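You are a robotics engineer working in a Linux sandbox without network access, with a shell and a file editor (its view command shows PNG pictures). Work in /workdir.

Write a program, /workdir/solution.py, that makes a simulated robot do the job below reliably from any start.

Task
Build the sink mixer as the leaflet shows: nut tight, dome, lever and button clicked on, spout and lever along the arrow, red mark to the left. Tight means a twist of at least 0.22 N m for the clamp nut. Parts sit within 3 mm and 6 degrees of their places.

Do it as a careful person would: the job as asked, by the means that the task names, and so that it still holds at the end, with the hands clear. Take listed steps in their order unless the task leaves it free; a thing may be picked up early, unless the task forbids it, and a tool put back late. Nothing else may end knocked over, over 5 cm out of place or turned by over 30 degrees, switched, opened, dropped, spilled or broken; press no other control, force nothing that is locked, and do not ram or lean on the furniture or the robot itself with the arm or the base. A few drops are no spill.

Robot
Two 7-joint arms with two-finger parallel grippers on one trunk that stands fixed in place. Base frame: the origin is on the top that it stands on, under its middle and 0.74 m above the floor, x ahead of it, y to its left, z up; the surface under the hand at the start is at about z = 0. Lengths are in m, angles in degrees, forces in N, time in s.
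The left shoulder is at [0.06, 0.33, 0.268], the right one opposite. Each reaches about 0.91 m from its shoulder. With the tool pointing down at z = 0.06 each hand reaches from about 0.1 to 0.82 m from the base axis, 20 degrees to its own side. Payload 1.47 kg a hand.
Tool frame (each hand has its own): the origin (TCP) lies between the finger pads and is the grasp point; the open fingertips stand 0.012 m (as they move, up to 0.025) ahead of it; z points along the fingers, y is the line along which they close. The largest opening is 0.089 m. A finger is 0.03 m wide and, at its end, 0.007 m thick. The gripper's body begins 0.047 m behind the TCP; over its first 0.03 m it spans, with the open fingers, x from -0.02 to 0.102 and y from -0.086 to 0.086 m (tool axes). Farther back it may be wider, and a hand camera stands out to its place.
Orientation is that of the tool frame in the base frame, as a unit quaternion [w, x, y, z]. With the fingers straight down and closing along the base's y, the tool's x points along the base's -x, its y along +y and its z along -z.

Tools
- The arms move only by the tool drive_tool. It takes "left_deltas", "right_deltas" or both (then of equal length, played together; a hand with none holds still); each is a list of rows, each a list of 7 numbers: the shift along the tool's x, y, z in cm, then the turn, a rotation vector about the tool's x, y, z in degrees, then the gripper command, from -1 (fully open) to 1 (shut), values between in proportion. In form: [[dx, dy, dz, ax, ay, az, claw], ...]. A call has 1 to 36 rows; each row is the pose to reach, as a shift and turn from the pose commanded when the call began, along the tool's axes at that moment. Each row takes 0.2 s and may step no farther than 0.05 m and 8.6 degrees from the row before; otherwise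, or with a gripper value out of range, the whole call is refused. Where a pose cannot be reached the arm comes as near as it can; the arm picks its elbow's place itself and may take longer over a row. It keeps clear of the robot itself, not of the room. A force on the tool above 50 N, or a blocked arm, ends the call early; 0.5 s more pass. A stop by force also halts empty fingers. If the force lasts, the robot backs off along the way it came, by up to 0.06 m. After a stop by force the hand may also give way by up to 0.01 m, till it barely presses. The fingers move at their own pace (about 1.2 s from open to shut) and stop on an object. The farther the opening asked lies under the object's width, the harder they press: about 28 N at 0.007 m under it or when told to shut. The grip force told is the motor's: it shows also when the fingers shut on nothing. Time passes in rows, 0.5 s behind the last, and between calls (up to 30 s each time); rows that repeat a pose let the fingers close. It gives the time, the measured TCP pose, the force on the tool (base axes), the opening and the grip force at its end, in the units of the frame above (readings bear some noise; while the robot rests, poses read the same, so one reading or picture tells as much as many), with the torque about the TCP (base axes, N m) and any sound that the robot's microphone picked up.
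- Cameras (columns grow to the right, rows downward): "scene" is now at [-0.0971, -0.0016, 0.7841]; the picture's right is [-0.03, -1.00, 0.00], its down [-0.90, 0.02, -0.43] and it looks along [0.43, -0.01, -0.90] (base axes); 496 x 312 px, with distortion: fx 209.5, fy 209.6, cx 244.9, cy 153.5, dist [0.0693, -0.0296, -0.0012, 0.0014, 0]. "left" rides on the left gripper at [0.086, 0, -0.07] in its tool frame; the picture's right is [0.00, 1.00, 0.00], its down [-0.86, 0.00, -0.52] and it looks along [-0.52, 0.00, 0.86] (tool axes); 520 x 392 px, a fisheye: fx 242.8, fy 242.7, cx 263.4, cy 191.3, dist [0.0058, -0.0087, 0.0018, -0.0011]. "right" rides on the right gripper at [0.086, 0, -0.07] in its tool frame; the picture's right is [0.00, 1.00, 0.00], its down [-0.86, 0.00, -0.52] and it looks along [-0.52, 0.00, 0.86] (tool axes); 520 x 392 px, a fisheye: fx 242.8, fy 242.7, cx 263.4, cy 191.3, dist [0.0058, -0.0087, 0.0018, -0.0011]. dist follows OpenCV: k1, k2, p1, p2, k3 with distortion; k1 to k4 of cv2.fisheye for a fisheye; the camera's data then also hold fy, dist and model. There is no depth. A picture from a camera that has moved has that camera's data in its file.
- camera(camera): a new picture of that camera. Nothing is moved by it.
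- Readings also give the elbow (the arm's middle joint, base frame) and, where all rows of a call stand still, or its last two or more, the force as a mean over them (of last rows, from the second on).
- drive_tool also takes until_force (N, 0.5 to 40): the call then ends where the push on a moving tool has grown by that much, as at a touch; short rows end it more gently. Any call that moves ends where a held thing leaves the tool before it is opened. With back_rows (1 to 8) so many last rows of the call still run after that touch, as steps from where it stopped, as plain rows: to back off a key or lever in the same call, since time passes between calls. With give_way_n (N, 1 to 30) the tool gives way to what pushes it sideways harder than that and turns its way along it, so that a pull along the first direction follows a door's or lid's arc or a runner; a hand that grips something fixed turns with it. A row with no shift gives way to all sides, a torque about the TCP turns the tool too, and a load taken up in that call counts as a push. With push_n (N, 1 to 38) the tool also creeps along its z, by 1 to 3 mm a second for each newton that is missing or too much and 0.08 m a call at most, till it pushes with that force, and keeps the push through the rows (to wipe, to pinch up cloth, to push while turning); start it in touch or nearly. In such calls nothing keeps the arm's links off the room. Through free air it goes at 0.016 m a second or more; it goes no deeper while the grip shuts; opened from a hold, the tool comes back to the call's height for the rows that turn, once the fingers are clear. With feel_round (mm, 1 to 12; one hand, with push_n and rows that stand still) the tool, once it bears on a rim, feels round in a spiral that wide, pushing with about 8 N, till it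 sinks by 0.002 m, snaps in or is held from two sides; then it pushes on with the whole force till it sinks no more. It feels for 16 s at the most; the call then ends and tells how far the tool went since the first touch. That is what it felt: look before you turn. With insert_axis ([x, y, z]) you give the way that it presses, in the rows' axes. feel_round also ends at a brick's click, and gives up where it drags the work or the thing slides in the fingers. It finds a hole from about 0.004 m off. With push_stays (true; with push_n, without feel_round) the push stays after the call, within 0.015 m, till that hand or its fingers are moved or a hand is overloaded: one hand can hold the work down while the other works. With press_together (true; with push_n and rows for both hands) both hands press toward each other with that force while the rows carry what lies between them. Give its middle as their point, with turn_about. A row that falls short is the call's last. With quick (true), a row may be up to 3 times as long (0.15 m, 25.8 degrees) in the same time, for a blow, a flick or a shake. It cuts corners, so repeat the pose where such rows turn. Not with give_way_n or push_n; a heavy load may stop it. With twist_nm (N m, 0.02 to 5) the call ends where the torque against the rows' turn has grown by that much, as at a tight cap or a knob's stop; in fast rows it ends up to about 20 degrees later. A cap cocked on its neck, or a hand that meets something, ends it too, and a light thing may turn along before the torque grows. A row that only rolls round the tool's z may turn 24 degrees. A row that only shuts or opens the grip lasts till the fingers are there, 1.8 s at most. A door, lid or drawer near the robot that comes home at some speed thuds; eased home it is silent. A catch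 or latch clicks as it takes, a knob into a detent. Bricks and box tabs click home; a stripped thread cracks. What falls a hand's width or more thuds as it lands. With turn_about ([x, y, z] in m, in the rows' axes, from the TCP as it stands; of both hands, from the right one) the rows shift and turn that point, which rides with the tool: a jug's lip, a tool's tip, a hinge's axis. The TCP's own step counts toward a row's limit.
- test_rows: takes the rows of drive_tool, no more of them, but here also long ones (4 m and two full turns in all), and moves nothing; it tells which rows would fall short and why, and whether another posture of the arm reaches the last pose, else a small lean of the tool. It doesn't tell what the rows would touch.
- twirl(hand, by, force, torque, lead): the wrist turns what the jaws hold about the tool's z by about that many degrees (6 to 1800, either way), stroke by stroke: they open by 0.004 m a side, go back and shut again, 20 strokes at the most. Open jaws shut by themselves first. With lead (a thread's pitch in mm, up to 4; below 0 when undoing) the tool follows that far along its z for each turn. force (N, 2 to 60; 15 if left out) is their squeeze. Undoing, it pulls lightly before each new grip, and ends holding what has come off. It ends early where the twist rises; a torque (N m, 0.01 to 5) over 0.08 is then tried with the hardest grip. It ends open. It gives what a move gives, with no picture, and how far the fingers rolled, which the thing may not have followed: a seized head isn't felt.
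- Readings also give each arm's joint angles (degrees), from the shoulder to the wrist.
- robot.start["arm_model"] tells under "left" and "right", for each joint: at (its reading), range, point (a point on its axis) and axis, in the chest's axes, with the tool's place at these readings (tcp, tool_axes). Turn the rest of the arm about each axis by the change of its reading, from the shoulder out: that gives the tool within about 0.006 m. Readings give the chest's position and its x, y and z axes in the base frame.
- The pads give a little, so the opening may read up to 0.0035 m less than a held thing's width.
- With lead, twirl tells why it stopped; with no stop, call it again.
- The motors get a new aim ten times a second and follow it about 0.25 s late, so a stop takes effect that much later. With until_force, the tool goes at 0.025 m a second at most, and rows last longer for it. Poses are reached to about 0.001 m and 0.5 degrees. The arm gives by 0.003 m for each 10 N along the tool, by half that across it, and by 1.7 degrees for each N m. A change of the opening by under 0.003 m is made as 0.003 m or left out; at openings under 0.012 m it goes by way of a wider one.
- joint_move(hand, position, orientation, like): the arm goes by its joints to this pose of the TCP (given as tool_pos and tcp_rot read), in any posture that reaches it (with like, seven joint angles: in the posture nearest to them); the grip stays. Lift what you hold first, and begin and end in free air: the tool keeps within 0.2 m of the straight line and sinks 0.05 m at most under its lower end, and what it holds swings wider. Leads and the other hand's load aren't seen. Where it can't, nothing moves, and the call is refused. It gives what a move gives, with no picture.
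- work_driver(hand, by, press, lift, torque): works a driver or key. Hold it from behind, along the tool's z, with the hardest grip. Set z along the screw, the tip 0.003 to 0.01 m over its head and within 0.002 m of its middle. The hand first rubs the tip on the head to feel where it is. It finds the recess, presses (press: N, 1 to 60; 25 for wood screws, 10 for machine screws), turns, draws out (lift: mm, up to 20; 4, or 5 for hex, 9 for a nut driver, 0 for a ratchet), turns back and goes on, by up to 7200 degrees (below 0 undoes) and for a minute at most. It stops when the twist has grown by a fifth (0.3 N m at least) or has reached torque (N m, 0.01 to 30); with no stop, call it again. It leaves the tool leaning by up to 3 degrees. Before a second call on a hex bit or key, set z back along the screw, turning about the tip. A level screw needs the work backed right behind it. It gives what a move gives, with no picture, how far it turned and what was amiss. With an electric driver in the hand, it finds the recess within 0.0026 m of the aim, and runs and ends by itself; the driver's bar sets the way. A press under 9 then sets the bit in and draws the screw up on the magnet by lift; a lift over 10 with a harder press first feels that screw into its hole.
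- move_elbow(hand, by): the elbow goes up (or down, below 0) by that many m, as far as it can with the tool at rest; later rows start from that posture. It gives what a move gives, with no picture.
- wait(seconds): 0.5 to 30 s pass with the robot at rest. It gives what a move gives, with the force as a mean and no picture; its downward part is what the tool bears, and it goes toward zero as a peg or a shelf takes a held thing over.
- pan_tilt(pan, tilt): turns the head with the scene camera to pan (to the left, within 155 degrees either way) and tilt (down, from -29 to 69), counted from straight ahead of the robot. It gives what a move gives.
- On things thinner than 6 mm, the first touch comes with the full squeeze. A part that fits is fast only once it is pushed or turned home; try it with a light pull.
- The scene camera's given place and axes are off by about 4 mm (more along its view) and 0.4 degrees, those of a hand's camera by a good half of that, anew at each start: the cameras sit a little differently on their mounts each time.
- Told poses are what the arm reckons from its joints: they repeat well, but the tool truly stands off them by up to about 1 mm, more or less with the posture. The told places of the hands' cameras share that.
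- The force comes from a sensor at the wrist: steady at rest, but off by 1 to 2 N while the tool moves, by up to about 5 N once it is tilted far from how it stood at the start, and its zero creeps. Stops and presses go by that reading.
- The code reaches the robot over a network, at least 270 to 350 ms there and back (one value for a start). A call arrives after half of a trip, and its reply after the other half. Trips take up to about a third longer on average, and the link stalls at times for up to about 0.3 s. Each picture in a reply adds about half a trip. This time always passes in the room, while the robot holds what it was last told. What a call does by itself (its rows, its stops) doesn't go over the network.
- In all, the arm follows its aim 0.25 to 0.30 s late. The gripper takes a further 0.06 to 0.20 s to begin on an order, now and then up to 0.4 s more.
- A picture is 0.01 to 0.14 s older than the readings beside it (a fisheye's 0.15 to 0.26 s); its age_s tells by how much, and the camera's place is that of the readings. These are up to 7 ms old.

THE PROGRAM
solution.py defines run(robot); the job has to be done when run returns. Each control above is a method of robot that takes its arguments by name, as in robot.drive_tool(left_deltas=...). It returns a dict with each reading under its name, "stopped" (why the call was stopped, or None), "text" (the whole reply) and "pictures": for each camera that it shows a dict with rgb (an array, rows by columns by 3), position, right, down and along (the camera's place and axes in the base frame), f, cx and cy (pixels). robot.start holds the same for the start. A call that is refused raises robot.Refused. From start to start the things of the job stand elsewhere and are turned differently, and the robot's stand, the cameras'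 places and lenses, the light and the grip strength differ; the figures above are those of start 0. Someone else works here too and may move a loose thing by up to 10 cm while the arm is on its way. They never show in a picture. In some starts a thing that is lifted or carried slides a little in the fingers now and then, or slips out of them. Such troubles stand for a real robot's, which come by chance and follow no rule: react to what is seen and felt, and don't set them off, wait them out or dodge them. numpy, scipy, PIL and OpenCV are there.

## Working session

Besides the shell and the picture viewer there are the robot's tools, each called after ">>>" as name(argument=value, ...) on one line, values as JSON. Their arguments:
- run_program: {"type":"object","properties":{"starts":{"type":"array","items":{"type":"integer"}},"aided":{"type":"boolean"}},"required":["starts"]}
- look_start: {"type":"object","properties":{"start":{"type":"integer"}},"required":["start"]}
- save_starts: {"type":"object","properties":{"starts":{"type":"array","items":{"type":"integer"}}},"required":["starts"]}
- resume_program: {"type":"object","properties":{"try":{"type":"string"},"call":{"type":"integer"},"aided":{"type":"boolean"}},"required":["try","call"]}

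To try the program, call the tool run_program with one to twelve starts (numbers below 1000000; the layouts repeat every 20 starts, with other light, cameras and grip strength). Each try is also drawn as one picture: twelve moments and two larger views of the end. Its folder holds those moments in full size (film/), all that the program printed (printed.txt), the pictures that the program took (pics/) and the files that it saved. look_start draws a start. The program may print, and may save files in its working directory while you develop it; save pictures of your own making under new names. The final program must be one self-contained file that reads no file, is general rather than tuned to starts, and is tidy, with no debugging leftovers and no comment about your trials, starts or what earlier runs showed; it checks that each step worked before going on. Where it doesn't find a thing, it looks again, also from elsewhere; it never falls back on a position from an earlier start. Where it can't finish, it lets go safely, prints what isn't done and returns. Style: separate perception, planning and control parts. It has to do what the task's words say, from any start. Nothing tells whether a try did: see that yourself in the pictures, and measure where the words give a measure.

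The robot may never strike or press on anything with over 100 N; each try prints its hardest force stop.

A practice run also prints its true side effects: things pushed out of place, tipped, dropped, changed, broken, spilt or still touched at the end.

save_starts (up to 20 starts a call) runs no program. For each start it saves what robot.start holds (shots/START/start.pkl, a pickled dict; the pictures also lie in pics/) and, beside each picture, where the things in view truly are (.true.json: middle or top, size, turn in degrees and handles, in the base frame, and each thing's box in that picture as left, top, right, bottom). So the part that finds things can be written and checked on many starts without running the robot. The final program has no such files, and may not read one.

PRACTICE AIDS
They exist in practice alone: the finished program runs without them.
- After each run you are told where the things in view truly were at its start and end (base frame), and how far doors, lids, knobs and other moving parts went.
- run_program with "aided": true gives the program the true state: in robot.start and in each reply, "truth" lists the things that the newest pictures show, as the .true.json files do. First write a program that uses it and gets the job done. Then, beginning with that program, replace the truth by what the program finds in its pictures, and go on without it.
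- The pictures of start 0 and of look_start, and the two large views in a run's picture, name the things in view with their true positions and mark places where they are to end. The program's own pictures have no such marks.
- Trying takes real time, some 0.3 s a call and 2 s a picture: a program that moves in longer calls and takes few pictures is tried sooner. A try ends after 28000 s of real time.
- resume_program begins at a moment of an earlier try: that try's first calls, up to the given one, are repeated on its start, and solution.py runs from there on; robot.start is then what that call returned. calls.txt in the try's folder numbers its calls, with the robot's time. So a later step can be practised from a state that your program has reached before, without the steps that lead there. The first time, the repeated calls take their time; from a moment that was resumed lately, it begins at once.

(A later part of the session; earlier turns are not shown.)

>>> run_program(starts=[0])

```text
start 0: the program ran to its end; ended at 256 s after 109 calls; force stops 0; side effects: tap spout is still touched; picture: runs/036_start0/film.png
truly, at the start (base frame, m): base ring middle [0.189, 0.269, 0.005], turned 114.0 degrees; slip ring middle [0.324, 0.41, 0.021], turned -75.0 degrees; swivel spout middle [0.495, 0.35, 0.021], turned -177.0 degrees; slip ring middle [0.347, 0.323, 0.021], turned -75.0 degrees; tap cartridge middle [0.241, -0.167, 0.033], turned -170.0 degrees; clamp nut middle [0.318, -0.307, 0.011], turned -8.0 degrees; dome cover middle [0.119, -0.143, 0.008], turned -8.0 degrees; tap lever middle [0.379, -0.15, 0.014], turned -106.0 degrees; index button middle [0.314, -0.24, 0.008], turned 18.0 degrees; mixer leaflet middle [0.662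, 0.045, 0.133], turned -91.0 degrees; ring rest middle [0.335, 0.367, 0.012], turned -75.0 degrees
truly, at the end (base frame, m): base ring middle [0.36, 0.05, 0.035], turned 112.0 degrees; slip ring middle [0.324, 0.41, 0.021], turned -75.0 degrees; swivel spout middle [0.286, 0.051, 0.123], turned -91.0 degrees; tap cartridge middle [0.241, -0.167, 0.033], turned -170.0 degrees; clamp nut middle [0.318, -0.307, 0.011], turned -8.0 degrees; dome cover middle [0.119, -0.143, 0.008], turned -8.0 degrees; tap lever middle [0.379, -0.15, 0.014], turned -106.0 degrees; index button middle [0.314, -0.24, 0.008], turned 18.0 degrees; ring rest middle [0.335, 0.367, 0.012], turned -75.0 degrees; mixer leaflet middle [0.662, 0.045, 0.133], turned -91.0 degrees
the spout did not go on; trying again
Stopped: holding
Not done: spout, slip ring, cartridge, nut, dome, lever, button
```

```bash
cd /workdir; ls; ls runs | tail -5; cat runs/036_start0/log.txt; wc -l src/*
```

```text
D0.npy
__pycache__
build.py
bundle.py
bundle2.py
cam.py
core.py
dv.py
edge.py
exp.py
ik.py
kin.py
kin0.py
meas.py
mont.py
old
pics
runs
sh.py
shf.py
shots
solution.py
src
start0
t_body.py
t_close.py
t_dims.py
t_parts.py
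t_plan.py
v
xlib.py
034_start42
034_start63
034_start85
035_start3
036_start0
   r joint 3.3 [ 304.8 -502.9  320.6] w 0.0887 F [ 0.   0.  -0.1]  
   l joint 5.1 [439.9 270.1 279.5] w 0.0887 F [0.1 0.5 0.5]  
   l joint 8.3 [357.5 298.3 279.9] w 0.0887 F [0.1 0.2 0.4]  
   l drive 9.7 [340.4 299.2 279.8] w 0.0887 F [0.4 0.  0.3]  ["left joints allow a turn about the tool's z of: [180.0, -350.0]"]
   l joint 13.4 [337.8 216.8 280.1] w 0.0887 F [-0.1  0.2  0.5]  
   l joint 17.2 [299.7  79.8 279.8] w 0.0887 F [ 0.  -0.1  0.4]  
   l joint 22.9 [304.9 503.3 320.4] w 0.0887 F [ 0.1 -0.2  0.2]  
   r joint 25.9 [ 440.2 -269.7  280.1] w 0.0887 F [ 0.   0.  -0.2]  
   r joint 29.1 [ 357.7 -298.1  280.3] w 0.0887 F [ 0.4 -0.1 -0.2]  
   r drive 30.4 [ 340.9 -299.6  279.4] w 0.0887 F [ 0.1 -0.1 -0.2]  ["right joints allow a turn about the tool's z of: [350.0, -180.0]"]
   r joint 34.2 [ 338.2 -216.7  279.7] w 0.0887 F [ 0.   0.  -0.2]  
   r joint 38.1 [299.7 -80.1 279.6] w 0.0887 F [ 0.2 -0.2 -0.3]  
   r joint 45.9 [358.4  50.9 279.9] w 0.0887 F [ 0.  -0.1 -0.4]  
   r drive 47.4 [357.8  51.3 210. ] w 0.0887 F [ 0.1  0.1 -0.1]  ["right joints allow a turn about the tool's z of: [310.0, -30.0]"]
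   r drive 51.7 [358.6  51.5 209.9] w 0.0887 F [ 0.1  0.  -0.3]  ["right joints allow a turn about the tool's z of: [220.0, -130.0]"]
   r drive 55.9 [358.8  51.4 209.6] w 0.0887 F [-0.1  0.1 -0.1]  ["right joints allow a turn about the tool's z of: [130.0, -220.0]"]
   r drive 60.0 [358.3  51.4 210.1] w 0.0887 F [-0.1  0.1 -0.4]  ["right joints allow a turn about the tool's z of: [40.0, -310.0]"]
body right [359.63  49.89   0.  ] -179.9893986865313 [-3.44  0.42  1.02 -0.32 -0.13  0.17]
   r drive 62.9 [357.8  50.9 280.3] w 0.0887 F [ 0.  -0.2 -0.3]  ["right joints allow a turn about the tool's z of: [40.0, -310.0]"]
   r joint 67.8 [ 304.8 -503.3  320. ] w 0.0887 F [ 0.   0.  -0.2]  
   l joint 70.6 [357.9  50.7 280.5] w 0.0887 F [-0.1 -0.1  0.4]  
   l drive 72.3 [359.   52.5 209.9] w 0.0887 F [-0.4  0.   0.4]  ["left joints allow a turn about the tool's z of: [40.0, -310.0]"]
   l drive 76.6 [358.4  50.6 209.8] w 0.0887 F [-0.2 -0.1  0.4]  ["left joints allow a turn about the tool's z of: [130.0, -220.0]"]
   l drive 80.8 [358.1  52.  210.1] w 0.0887 F [-0.5  0.3  0.4]  ["left joints allow a turn about the tool's z of: [220.0, -130.0]"]
   l drive 85.0 [359.   50.9 209.3] w 0.0887 F [-0.2  0.   0.5]  ["left joints allow a turn about the tool's z of: [310.0, -40.0]"]
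body left [360.2   50.87   0.  ] 179.86922772290623 [ 1.47  1.24 -6.84 -0.11  0.05 -0.01]
cand spout 0.89 0.53 [499.96 277.82   0.  ] 93.4
cand spout 0.8 0.32 [488.64 470.55   0.  ] -86.7
cand lever 0.84 0.6 [ 419.   -161.54    0.  ] 164.1
cand lever 0.63 0.16 [570.27  48.33   0.  ] -97.9
cand cartridge 0.45 0.69 [ 240.89 -168.44    0.  ] 99.2
cand nut 0.57 0.83 [ 317.18 -307.55    0.  ] 0.0
cand dome 0.82 0.54 [ 118.41 -143.96    0.  ] 0.0
cand base ring 0.71 0.61 [187.34 270.87   0.  ] 0.0
cand slip ring 0.9 0.75 [346.61 324.49  18.  ] 0.0
cand slip ring 0.78 0.72 [323.33 412.37  18.  ] 0.0
cand slip ring 0.78 0.72 [323.33 412.37  18.  ] 0.0
cand button 0.57 0.74 [ 312.97 -239.79    0.  ] -70.8
plan base ring left yaw 150 lean 25 turn 0 cost 9.7
   l drive 116.8 [359.   50.9 209.2] w 0.076 F [-0.4  0.1  0.4]  ["left joints allow a turn about the tool's z of: [310.0, -40.0]"]
   l drive 118.7 [358.5  50.7 280.3] w 0.076 F [0.  0.1 0.4]  ["left joints allow a turn about the tool's z of: [310.0, -50.0]"]
   l joint 122.5 [332.  203.3 279.7] w 0.076 F [ 0.  -0.1  0.3]  
   l drive 125.0 [188.2 272.3 106.3] w 0.076 F [0.2 0.  0.9]  ["left joints allow a turn about the tool's z of: [240.0, -190.0]"]
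cand base ring 0.94 0.62 [188.77 269.63   0.  ] 0.0
closely base ring [ 1.43 -1.24  0.    0.    0.    0.  ]
   l drive 127.3 [190.2 269.   47.9] w 0.076 F [-0.4  0.4  0.1]  ["left joints allow a turn about the tool's z of: [220.0, -200.0]"]
   l drive 129.4 [189.3 268.8  27.4] w 0.076 F [-0.3  0.   0.4] {'until_force': 5} ["left joints allow a turn about the tool's z of: [180.0, -190.0]"]
   l drive 131.7 [189.4 268.7  27.6] w 0.0571 F [-0.4 -0.1  1. ]  ["left joints allow a turn about the tool's z of: [180.0, -190.0]"]
   l drive 137.9 [361.6  50.5 196.1] w 0.0571 F [-0.1 -0.4  0.5]  ["left joints allow a turn about the tool's z of: [190.0, -160.0]"]
   l drive 139.2 [361.6  50.4 193.1] w 0.0571 F [ 0.  -0.2  0.6]  ["left joints allow a turn about the tool's z of: [190.0, -160.0]"]
held base ring [0.34 0.35] [-1.14  0.91 -0.06 -0.02 -0.06  0.  ] [-4.49  0.25  2.93 -0.01 -2.29  0.  ]
   l drive 141.8 [362.   50.2 184.4] w 0.0571 F [-0.4 -0.2  0.3]  ["left joints allow a turn about the tool's z of: [190.0, -160.0]"]
   l drive 143.1 [362.9  51.3 184.6] w 0.0571 F [-0.5  0.1  0.2]  ["left joints allow a turn about the tool's z of: [190.0, -160.0]"]
   l drive 144.4 [362.   50.2 185.3] w 0.0571 F [-0.4  0.3  0.2]  ["left joints allow a turn about the tool's z of: [190.0, -160.0]"]
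held base ring [0.36 0.42] [-0.17  0.21 -0.06 -0.01 -0.16 -0.  ] [ 1.35  0.28 -1.77  0.01 -0.27 -0.  ]
   l drive 147.2 [362.   51.2 176.5] w 0.0571 F [-0.9  0.   0.3]  ["left joints allow a turn about the tool's z of: [190.0, -170.0]"]
   l drive 148.5 [362.9  50.3 177.5] w 0.0571 F [-0.4  0.   0.7]  ["left joints allow a turn about the tool's z of: [190.0, -170.0]"]
   l drive 149.8 [362.9  51.1 176.5] w 0.0571 F [-0.5 -0.1  0.3]  ["left joints allow a turn about the tool's z of: [190.0, -170.0]"]
   l drive 155.5 [362.5  50.5 134.1] w 0.0571 F [-0.5  0.   0.4] {'until_force': 5} ["left joints allow a turn about the tool's z of: [190.0, -170.0]"]
   l drive 159.2 [361.6  50.  110.8] w 0.0571 F [-0.7 -0.2  0.4] {'until_force': 5} ["left joints allow a turn about the tool's z of: [190.0, -170.0]", "stopped in row 14 (left hand): the force on the tool changed by as much as was asked; the commanded pose now lies on the row's line, as far along as the tool got"]
inserted base ring short 1.8
   l drive 160.8 [361.5  49.9 110.7] w 0.0693 F [-0.4 -0.2  0.6]  ["left joints allow a turn about the tool's z of: [190.0, -170.0]"]
   l drive 162.4 [361.2  49.7 185.2] w 0.0693 F [-0.6 -0.4  0.6]  ["left joints allow a turn about the tool's z of: [190.0, -160.0]"]
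   l drive 163.9 [361.3  49.7 185. ] w 0.0887 F [-0.7 -0.3  0.7]  ["left joints allow a turn about the tool's z of: [190.0, -160.0]"]
height base ring [-0.14 -0.08 -0.29  0.02 -0.02 -0.  ] 0.52 0.53
plan slip ring left yaw 105 lean 0 turn 0 cost 3.4
   l drive 168.3 [361.2  49.7 185. ] w 0.0679 F [-0.8 -0.3  0.7]  ["left joints allow a turn about the tool's z of: [190.0, -160.0]"]
   l drive 170.2 [361.4  49.4 280.5] w 0.0679 F [ 0.1 -0.5  0.8]  ["left joints allow a turn about the tool's z of: [190.0, -160.0]"]
   l joint 173.0 [360.  324.5 279.4] w 0.0679 F [-0.4 -0.1  0.6]  
   l drive 175.1 [346.  324.1 122.1] w 0.0679 F [-0.4 -0.1  1. ]  ["left joints allow a turn about the tool's z of: [150.0, -300.0]"]
cand slip ring 0.9 0.61 [346.48 324.98  18.  ] 0.0
closely slip ring [-0.13  0.48  0.    0.    0.    0.  ]
   l drive 177.3 [346.9 325.   58.6] w 0.0679 F [-0.3 -0.3  0.9]  ["left joints allow a turn about the tool's z of: [110.0, -290.0]"]
   l drive 179.1 [346.6 325.   41.1] w 0.0679 F [-0.8 -0.1  0.2] {'until_force': 5} ["left joints allow a turn about the tool's z of: [110.0, -280.0]"]
   l drive 181.4 [346.8 325.   41.4] w 0.0499 F [-0.7 -0.1  0.7]  ["left joints allow a turn about the tool's z of: [110.0, -280.0]"]
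   l drive 187.2 [361.7  50.6 188.3] w 0.0499 F [-0.4  0.   0.4]  ["left joints allow a turn about the tool's z of: [140.0, -250.0]"]
held slip ring [0.51 0.62] [ 0.65  0.88 -0.15 -0.01 -0.29 -0.  ] [ 1.6   1.04 -1.28 -0.   -0.65  0.  ]
   l drive 189.7 [360.1  53.3 179.8] w 0.0499 F [-0.4  0.1  0.4]  ["left joints allow a turn about the tool's z of: [140.0, -250.0]"]
   l drive 191.0 [360.7  52.8 180. ] w 0.0499 F [-0.7  0.5  0.6]  ["left joints allow a turn about the tool's z of: [140.0, -250.0]"]
held slip ring [0.6 0.6] [ 0.1   0.23 -0.01 -0.   -0.02  0.  ] [ 0.55  0.18 -0.6  -0.01  0.51  0.  ]
   l drive 193.4 [361.   53.3 172.2] w 0.0499 F [-0.5  0.2  0.2]  ["left joints allow a turn about the tool's z of: [140.0, -250.0]"]
   l drive 195.2 [361.5  52.7 169.4] w 0.0499 F [-0.4  0.4  0.9] {'until_force': 5} ["left joints allow a turn about the tool's z of: [140.0, -210.0]", "stopped in row 4 (left hand): the force on the tool changed by as much as was asked; the commanded pose now lies on the row's line, as far along as the tool got"]
inserted slip ring short 61.8
   l drive 203.1 [359.1  51.9 108.3] w 0.0499 F [-0.8 -0.1  1.2] {'push_n': 8, 'feel_round': 3, 'insert_axis': [-0.010742528273626513, 0.005707218111118776, 0.9999260101366112]} ["left joints allow a turn about the tool's z of: [140.0, -210.0]", 'the left tool went since the first touch: [-0.0025, -0.0007, -0.061]', 'stopped in row 4 (left hand): it sank and bears again, or is held from two sides; the commanded pose is now the measured one']
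felt 0.7
   l drive 204.6 [359.2  51.9 108.2] w 0.0621 F [-0.8 -0.1  0.8]  ["left joints allow a turn about the tool's z of: [140.0, -210.0]"]
   l drive 206.3 [359.4  51.8 185.9] w 0.0621 F [-0.6 -0.3  0.4]  ["left joints allow a turn about the tool's z of: [140.0, -250.0]"]
   l drive 208.0 [359.4  51.7 185.6] w 0.0887 F [-0.6 -0.2  0.5]  ["left joints allow a turn about the tool's z of: [140.0, -250.0]"]
height slip ring [ 0.    0.18  0.41 -0.03 -0.   -0.  ] 0.69 0.71
plan spout left yaw 93 lean 0 turn 86 cost 4.0
   l drive 210.8 [359.4  51.7 185.6] w 0.0423 F [-0.7 -0.2  0.5]  ["left joints allow a turn about the tool's z of: [140.0, -250.0]"]
   l drive 212.8 [359.4  52.5 280.2] w 0.0423 F [-0.4  0.   0.3]  ["left joints allow a turn about the tool's z of: [140.0, -250.0]"]
   l joint 215.6 [496.8 336.6 279.7] w 0.042 F [-0.7  0.1  0.5]  
   l drive 218.6 [496.5 339.  121.3] w 0.042 F [-0.4  0.3  1. ]  ["left joints allow a turn about the tool's z of: [80.0, -260.0]"]
cand spout 0.87 0.61 [499.15 277.97   0.  ] 93.2
cand spout 0.74 0.25 [487.18 477.59   0.  ] -86.3
cand spout 0.69 0.28 [497.54 289.71   0.  ] 92.9
cand spout 0.66 0.22 [488.12 492.57   0.  ] -87.3
closely spout [ 0.2   0.8   0.    0.    0.   -0.19]
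   l drive 221.8 [495.1 338.8  79.7] w 0.042 F [-0.3  0.5  0.7]  ["left joints allow a turn about the tool's z of: [90.0, -270.0]"]
   l drive 224.5 [496.  337.2  40.8] w 0.042 F [ 0.1 -0.3  0.4] {'until_force': 5} ["left joints allow a turn about the tool's z of: [130.0, -310.0]"]
   l drive 226.3 [495.8 337.2  40.9] w 0.0241 F [-1.   0.   1.2]  ["left joints allow a turn about the tool's z of: [130.0, -310.0]"]
   l drive 232.5 [315.2  71.3 209.2] w 0.0241 F [-0.6 -0.1 -1.9]  ["left joints allow a turn about the tool's z of: [220.0, -180.0]"]
   l drive 234.0 [301.2  51.  206.5] w 0.0241 F [-0.9 -0.1 -1.9]  ["left joints allow a turn about the tool's z of: [230.0, -170.0]"]
held spout [0.49 0.42] [ 1.    1.25 -0.03  0.12  0.04  0.7 ] [-6.21  0.37 12.66  0.01 -3.5  -0.18]
   l drive 236.6 [299.9  52.3 199.2] w 0.0241 F [-0.6  0.2 -1.9]  ["left joints allow a turn about the tool's z of: [230.0, -170.0]"]
   l drive 237.9 [300.   51.2 198.2] w 0.0241 F [-0.6  0.3 -2.1]  ["left joints allow a turn about the tool's z of: [230.0, -170.0]"]
   l drive 239.2 [299.8  52.2 198.5] w 0.0241 F [-0.6  0.2 -1.9]  ["left joints allow a turn about the tool's z of: [230.0, -170.0]"]
held spout [0.52 0.5 ] [-0.14  0.18  0.05  0.1   0.04  0.01] [-0.45  0.02  1.33  0.03 -0.54 -0.15]
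   l drive 242.4 [300.   52.8 190.6] w 0.0241 F [-0.3  0.3 -1.8]  ["left joints allow a turn about the tool's z of: [230.0, -170.0]"]
   l drive 243.7 [300.1  52.  191.4] w 0.0241 F [-0.7  0.2 -2. ]  ["left joints allow a turn about the tool's z of: [230.0, -170.0]"]
   l drive 245.0 [300.1  52.  191.4] w 0.0241 F [-0.7  0.2 -2.1]  ["left joints allow a turn about the tool's z of: [230.0, -170.0]"]
   l drive 246.9 [299.6  51.4 186.7] w 0.0241 F [-0.7 -0.3 -1.7] {'until_force': 5} ["left joints allow a turn about the tool's z of: [230.0, -170.0]", "stopped in row 5 (left hand): the force on the tool changed by as much as was asked; the commanded pose now lies on the row's line, as far along as the tool got"]
inserted spout short 55.3
   l drive 251.1 [298.7  50.9 154.6] w 0.0241 F [ 1.4 -1.4 -1.7] {'push_n': 8, 'feel_round': 3, 'insert_axis': [-0.0039959640363236735, -0.004003963964324322, 0.9999840001439988]} ["left joints allow a turn about the tool's z of: [220.0, -170.0]", 'the left tool went since the first touch: [-0.0007, -0.0004, -0.0316]', 'stopped in row 4 (left hand): it sank and bears again, or is held from two sides; the commanded pose is now the measured one']
felt 23.4
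   l drive 253.8 [299.3  44.9 149.7] w 0.0241 F [-0.9  0.7  2.4] {'push_n': 5, 'insert_axis': [-0.008035509833900133, -0.005951636950146041, 0.9999500030498139]} ["left joints allow a turn about the tool's z of: [230.0, -160.0]"]
wriggled 18.3
   l drive 255.6 [299.2  51.  145.8] w 0.0241 F [ 0.  -0.3 -1.2] {'push_n': 5, 'insert_axis': [-0.003915225465570723, -0.0021626769178752945, 0.9999899968690199]} ["left joints allow a turn about the tool's z of: [220.0, -170.0]"]
wriggled 14.6
TROUBLE the spout did not go on
   28 src/a_head.py
  319 src/b_geometry.py
  354 src/c_perception.py
  201 src/d_planning.py
  167 src/e_control.py
  309 src/f_job.py
 1378 total
```

```bash
cd /workdir; cat src/a_head.py src/b_geometry.py
```

```text
"""Builds the sink mixer of the leaflet with two arms and their hand cameras.

Geometry     poses, simple solids, and the models of the parts and of the hand
Perception   finds and measures those models in the hand cameras' pictures
Planning     arm postures, grasps and paths
Control      moves that are checked by force, sound and sight
The job      the leaflet's steps, one after the other

Poses are 4 x 4 matrices in the base frame. Lengths are in metres, angles in degrees;
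only the models are written in millimetres.
"""
from dataclasses import dataclass, field, replace
from functools import cache, cached_property
from itertools import product

import cv2
import numpy as np
from scipy.spatial.distance import cdist
from scipy.spatial.transform import Rotation

MM = 0.001
HANDS = ("left", "right")


class Trouble(Exception):
    """A step did not go as it should."""


# ======================================================================================
# Geometry
# ======================================================================================

def spin(axis, degrees):
    """The rotation matrix about a named axis; for an array of angles, a stack of them."""
    angle = np.radians(np.asarray(degrees, float))
    i, j = {"x": (1, 2), "y": (2, 0), "z": (0, 1)}[axis]
    matrix = np.zeros(angle.shape + (3, 3))
    matrix[..., 3 - i - j, 3 - i - j] = 1
    matrix[..., i, i] = matrix[..., j, j] = np.cos(angle)
    matrix[..., j, i], matrix[..., i, j] = np.sin(angle), -np.sin(angle)
    return matrix


def make_pose(position=(0, 0, 0), axes=np.eye(3)):
    pose = np.eye(4)
    pose[:3, :3], pose[:3, 3] = axes, position
    return pose


def nudge(change):
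    """The pose for a shift in millimetres followed by a rotation vector in degrees."""
    change = np.asarray(change, float)
    return make_pose(change[:3] * MM, cv2.Rodrigues(np.radians(change[3:]))[0])


def offset(pose, other):
    """The change, as nudge takes it, that leads from one pose to the other."""
    step = invert(pose) @ other
    return np.r_[step[:3, 3] / MM, Rotation.from_matrix(step[:3, :3]).as_rotvec(degrees=True)]


def invert(pose):
    return make_pose(-pose[:3, :3].T @ pose[:3, 3], pose[:3, :3].T)


def apply(pose, points):
    """The points in the pose's parent frame; for a stack of poses, a stack of them."""
    shift = pose[:3, 3] if pose.ndim == 2 else pose[:, None, :3, 3]
    return points @ np.swapaxes(pose[..., :3, :3], -1, -2) + shift


def shifted(pose, shift):
    return make_pose(shift) @ pose


def raised(pose, height):
    return shifted(pose, (0, 0, height))


def turned(pose, degrees):
    """The pose turned about the vertical through its origin."""
    return make_pose(pose[:3, 3], spin("z", degrees) @ pose[:3, :3])


def heading(vector):
    return float(np.degrees(np.arctan2(vector[1], vector[0])))


def tilt(pose):
    return float(np.degrees(np.arccos(np.clip(pose[2, 2], -1, 1))))


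def wrap(degrees):
    return (np.asarray(degrees) + 180) % 360 - 180


def norm(vectors):
    return np.linalg.norm(vectors, axis=-1)


def ramp(value, low, high):
    return np.clip((value - low) / (high - low), 0, 1)


def spread(low, high, step):
    """Evenly spaced values between two ends, about a step apart."""
    count = max(1, round((high - low) / step))
    return low + (np.arange(count) + 0.5) * (high - low) / count


def line(start, end, step):
    """Rows of a point and the line's direction."""
    length = norm(end - start)
    way = (end - start) / length
    return np.array([[*(start + way * s), *way] for s in spread(0, length, step)])


def circle(radius, height, step):
    """Rows of a point and the circle's direction there."""
    angle = spread(0, 2 * np.pi, min(step / radius, 0.4))
    cos, sin, zero = np.cos(angle), np.sin(angle), 0 * angle
    return np.c_[radius * cos, radius * sin, zero + height, -sin, cos, zero]


def passage(normals, limits, starts, ways):
    """Between which fractions of their ways rays run behind all the given planes."""
    speed = ways @ normals.T + 1e-12
    reach = (limits - starts @ normals.T) / speed
    return np.where(speed < 0, reach, 0).max(1).clip(0), np.where(speed > 0, reach, 1).min(1).clip(None, 1)


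class Prism:
    """An upright prism over a convex outline whose corners run anticlockwise."""

    def __init__(self, paint, corners, bottom, top):
        self.paint, self.bottom, self.top = paint, bottom * MM, top * MM
        self.corners = np.array(corners, float) * MM
        sides = np.roll(self.corners, -1, 0) - self.corners
        outward = np.c_[sides[:, 1], -sides[:, 0]] / norm(sides)[:, None]
        self.normals = np.r_[np.c_[outward, 0 * outward[:, 0]], [[0, 0, 1], [0, 0, -1]]]
        self.limits = np.r_[(outward * self.corners).sum(1), self.top, -self.bottom]

    def distance(self, points):
        return (points @ self.normals.T - self.limits).max(1)

    def blocks(self, starts, ways):
        enter, leave = passage(self.normals, self.limits - 0.2 * MM, starts, ways)
        return enter < leave

    def edges(self, eye, step):
        low, high = (np.c_[self.corners, np.full(len(self.corners), z)] for z in (self.bottom, self.top))
        pairs = list(zip(high, np.roll(high, -1, 0)))
        if self.top - self.bottom > MM:
            pairs += [*zip(low, np.roll(low, -1, 0)), *zip(low, high)]
        return np.concatenate([line(a, b, step) for a, b in pairs])

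    def skin(self, step):
        """Rows of a point on the surface and the outward direction there."""
        (x0, y0), (x1, y1) = self.corners.min(0), self.corners.max(0)
        cap = np.array([[x, y, self.top] for x in spread(x0, x1, step) for y in spread(y0, y1, step)])
        cap = cap[self.distance(cap) < 1e-6]
        faces = [(cap, (0, 0, 1)), (cap - (0, 0, self.top - self.bottom), (0, 0, -1))]
        for a, b, normal in zip(self.corners, np.roll(self.corners, -1, 0), self.normals):
            faces += [(line(np.r_[a, z], np.r_[b, z], step)[:, :3], normal)
                      for z in spread(self.bottom, self.top, step)]
        return np.concatenate([np.c_[points, np.tile(normal, (len(points), 1))] for points, normal in faces])


def box(paint, x0, x1, y0, y1, bottom, top):
    return Prism(paint, [(x0, y0), (x1, y0), (x1, y1), (x0, y1)], bottom, top)


def fan(paint, radius, angles, bottom, top):
    angles = np.radians(angles)
    return Prism(paint, radius * np.c_[np.cos(angles), np.sin(angles)], bottom, top)


class Tube:
    """An upright tube; with an inner radius of zero, a rod. A rough one is only roughly round outside."""

    def __init__(self, paint, inner, outer, bottom, top, x=0, rough=False):
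        self.paint, self.centre, self.rough = paint, np.array([x, 0, 0]) * MM, rough
        self.inner, self.outer, self.bottom, self.top = inner * MM, outer * MM, bottom * MM, top * MM

    def distance(self, points):
        radius, z = norm((points - self.centre)[:, :2]), points[:, 2]
        bore = self.inner - radius if self.inner else radius - self.outer
        return np.max([radius - self.outer, bore, z - self.top, self.bottom - z], 0)

    def blocks(self, starts, ways):
        slab = np.array([[0, 0, 1.0], [0, 0, -1.0]]), np.array([self.top, -self.bottom]) - 0.2 * MM
        enter, leave = passage(*slab, starts, ways)
        start, way = (starts - self.centre)[:, :2], ways[:, :2]
        nearest = np.clip(-(start * way).sum(1) / ((way * way).sum(1) + 1e-12), enter, leave)
        near, first, last = (norm(start + way * t[:, None]) for t in (nearest, enter, leave))
        return (enter < leave) & (near < self.outer - 0.2 * MM) & (np.maximum(first, last) > self.inner + 0.2 * MM)

    def edges(self, eye, step):
        radii = [self.inner] if self.rough else [self.inner, self.outer]
        rows = [circle(r, z, step) for r in radii if r for z in (self.bottom, self.top)]
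        towards = (eye - self.centre)[:2]
        if self.top - self.bottom > 4 * MM and norm(towards) > self.outer and not self.rough:
            half = np.degrees(np.arccos(self.outer / norm(towards)))
            for angle in heading(towards) + np.array([half, -half]):
                foot = spin("z", angle)[:, 0] * self.outer
                rows.append(line(foot + (0, 0, self.bottom), foot + (0, 0, self.top), step))
        return np.concatenate(rows) + np.r_[self.centre, 0, 0, 0]

    def skin(self, step):
        rows = []
        for r in spread(self.inner, self.outer, step):
            for z, up in ((self.top, 1), (self.bottom, -1)):
                rows.append(circle(r, z, step) * (1, 1, 1, 0, 0, 0) + (0, 0, 0, 0, 0, up))
        for z in spread(self.bottom, self.top, step):
            points = circle(self.outer, z, step)[:, :3]
            rows.append(np.c_[points, points * (1, 1, 0) / self.outer])
        return np.concatenate(rows) + np.r_[self.centre, 0, 0, 0]


@dataclass(eq=False)
class Model:
    """A rigid thing made of solids; step is the spacing of the samples taken on it."""
    name: str
    solids: list
    step: float = 2.5 * MM
    round: bool = False

    def distance(self, points):
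        return np.min([solid.distance(points) for solid in self.solids], 0)

    def edges(self, eye):
        """Creases and outlines, without the seams between solids of one paint."""
        rows = []
        for solid in self.solids:
            edges = solid.edges(eye, self.step)
            for other in self.solids:
                if other is not solid and other.paint == solid.paint:
                    edges = edges[other.distance(edges[:, :3]) > 0.1 * MM]
            rows.append(edges)
        return np.concatenate(rows)

    @cached_property
    def skin(self):
        """Surface points, their outward directions and their paints."""
        rows = [solid.skin(1.5 * self.step) for solid in self.solids]
        paints = np.concatenate([[solid.paint] * len(r) for solid, r in zip(self.solids, rows)])
        rows = np.concatenate(rows)
        outside = self.distance(rows[:, :3] + 0.1 * MM * rows[:, 3:]) > 0
        return rows[outside, :3], rows[outside, 3:], paints[outside]

    @cached_property
    def points(self):
        return np.r_[self.skin[0], self.edges(np.zeros(3))[:, :3]]


@dataclass(eq=False)
class Thing:
    """A model at a pose."""
    model: Model
    pose: np.ndarray

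    @property
    def position(self):
        return self.pose[:3, 3]

    @property
    def points(self):
        return apply(self.pose, self.model.points)

    def distance(self, points):
        return self.model.distance(apply(invert(self.pose), points))

    def hides(self, points, eye):
        back = invert(self.pose)
        starts = apply(back, points)
        ways = apply(back, eye) - starts
        return np.any([solid.blocks(starts, ways) for solid in self.model.solids], 0)


# Each model stands on its z = 0 and has the arrow's direction, once built in, as its x.
BODY = Model("body", [
    box("plate", -69.5, 100, -100, 100, 0, 30),
    box("cream", 38.3, 72.1, -4.9, 4.9, 30, 30.2),
    Prism("cream", [(72.1, -14.2), (95.4, 0), (72.1, 14.2)], 30, 30.2),
    Tube("chrome", 0, 23.5, 30, 85.5),
    Tube("brass", 18, 20.7, 85.5, 145.6),
    Tube("black", 20, 20.8, 95, 97.6),
    Tube("black", 20, 20.8, 123.3, 125.9)], step=4 * MM)
PLATE_TABS = Model("tabs", [box("chrome", 1, 29, y, y + 18, 0, 6) for y in (100, -118)])
RING_REST = Model("ring rest", [box("wood", -90, 90, -35, 35, 0, 10), box("wood", -70, 70, -20, 20, 10, 13)])
LEAFLET = Model("leaflet", [Prism("white", [(0, 0), (193, 0), (193, 265)], -210, 210)], step=6 * MM)
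LEAFLET_FOOT = Model("leaflet foot", [box("white", 0, 12, -210, 210, 0, 6)], step=4 * MM)
BASE_RING = Model("base ring", [Tube("chrome", 24.3, 29, 0, 7), Tube("chrome", 24.3, 27.5, 7, 10)], round=True)
SLIP_RING = Model("slip ring", [Tube("white", 21.3, 25.2, 0, 5)], round=True)
SPOUT = Model("spout", [
    Tube("chrome", 21.3, 25.2, 0, 42),
    box("chrome", 22, 172, -12, 12, 22, 38),
    Tube("chrome", 0, 9.5, 0, 22, x=158)], step=3 * MM)
CARTRIDGE = Model("cartridge", [
    Tube("blue", 0, 17.4, 0, 33),
    Tube("white", 0, 12.2, 33, 54),
    box("brass", -5, 5, -5, 5, 54, 66),
    box("red", 17, 20.3, -2.7, 2.7, 25, 33)], step=2 * MM)
NUT = Model("nut", [
    Tube("brass", 20.8, 25.1, 0, 12),
    Tube("brass", 12.5, 21, 12, 22, rough=True)], round=True)
DOME = Model("dome", [
    Tube("chrome", 22, 24.7, 0, 13),
    Tube("chrome", 12.8, 21, 12, 17, rough=True)], round=True)
LEVER = Model("lever", [
    Tube("chrome", 0, 22.1, 0, 20.5),
    Tube("chrome", 8.6, 22.1, 20.5, 26.3),
    box("chrome", 20, 104, -8.1, 8.1, 18, 26)])
BUTTON = Model("button", [
    Tube("black", 0, 8, 0, 16),
    fan("red", 7.4, np.linspace(180, 360, 7), 16, 16.2),
    fan("blue", 7.4, np.linspace(0, 180, 7), 16, 16.2)], step=1.2 * MM)


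def fingertip(opening):
    """How far the fingertips stand ahead of the TCP; they swing on parallel links."""
    return float(np.sqrt(0.055 ** 2 - (opening / 2 - 0.0089) ** 2) - 0.0298)


def finger_solids(opening):
    """Pads, their backs and their links, in the tool frame."""
    gap, tip = opening / 2 / MM, fingertip(opening) / MM
    sizes = [(15, gap, gap + 7, tip - 45, tip), (15, gap, gap + 11, tip - 45, tip - 17),
             (17, gap + 2, gap + 21, -60, tip - 42), (18, gap + 2, gap + 40, -60, tip - 55)]
    return [box("black", -x, x, *sorted((side * y0, side * y1)), z0, z1)
            for x, y0, y1, z0, z1 in sizes for side in (1, -1)]


@cache
def hand_model(opening):
    """Fingers, palm, gripper body, wrist and camera, in the tool frame."""
    return Model("hand", finger_solids(opening) + [
        box("white", -21, 21, -50, 50, -77, -46.5), box("white", -32, 32, -52, 52, -170, -77),
        Tube("white", 0, 50, -300, -150), box("black", 20, 103, -18, 18, -97, -54)], step=10 * MM)


ROBOT_FIXTURES = [
    Thing(Model("arm base", [Tube("white", 0, 66, 0, 330)], step=8 * MM), make_pose((0.06, y, 0))) for y in (0.33, -0.33)
] + [Thing(Model("post", [Tube("black", 0, 60, 0, 60), box("black", -50, 82, -32, 32, 88, 112),
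                          Tube("black", 0, 35, 60, 400)], step=5 * MM), np.eye(4))]
```

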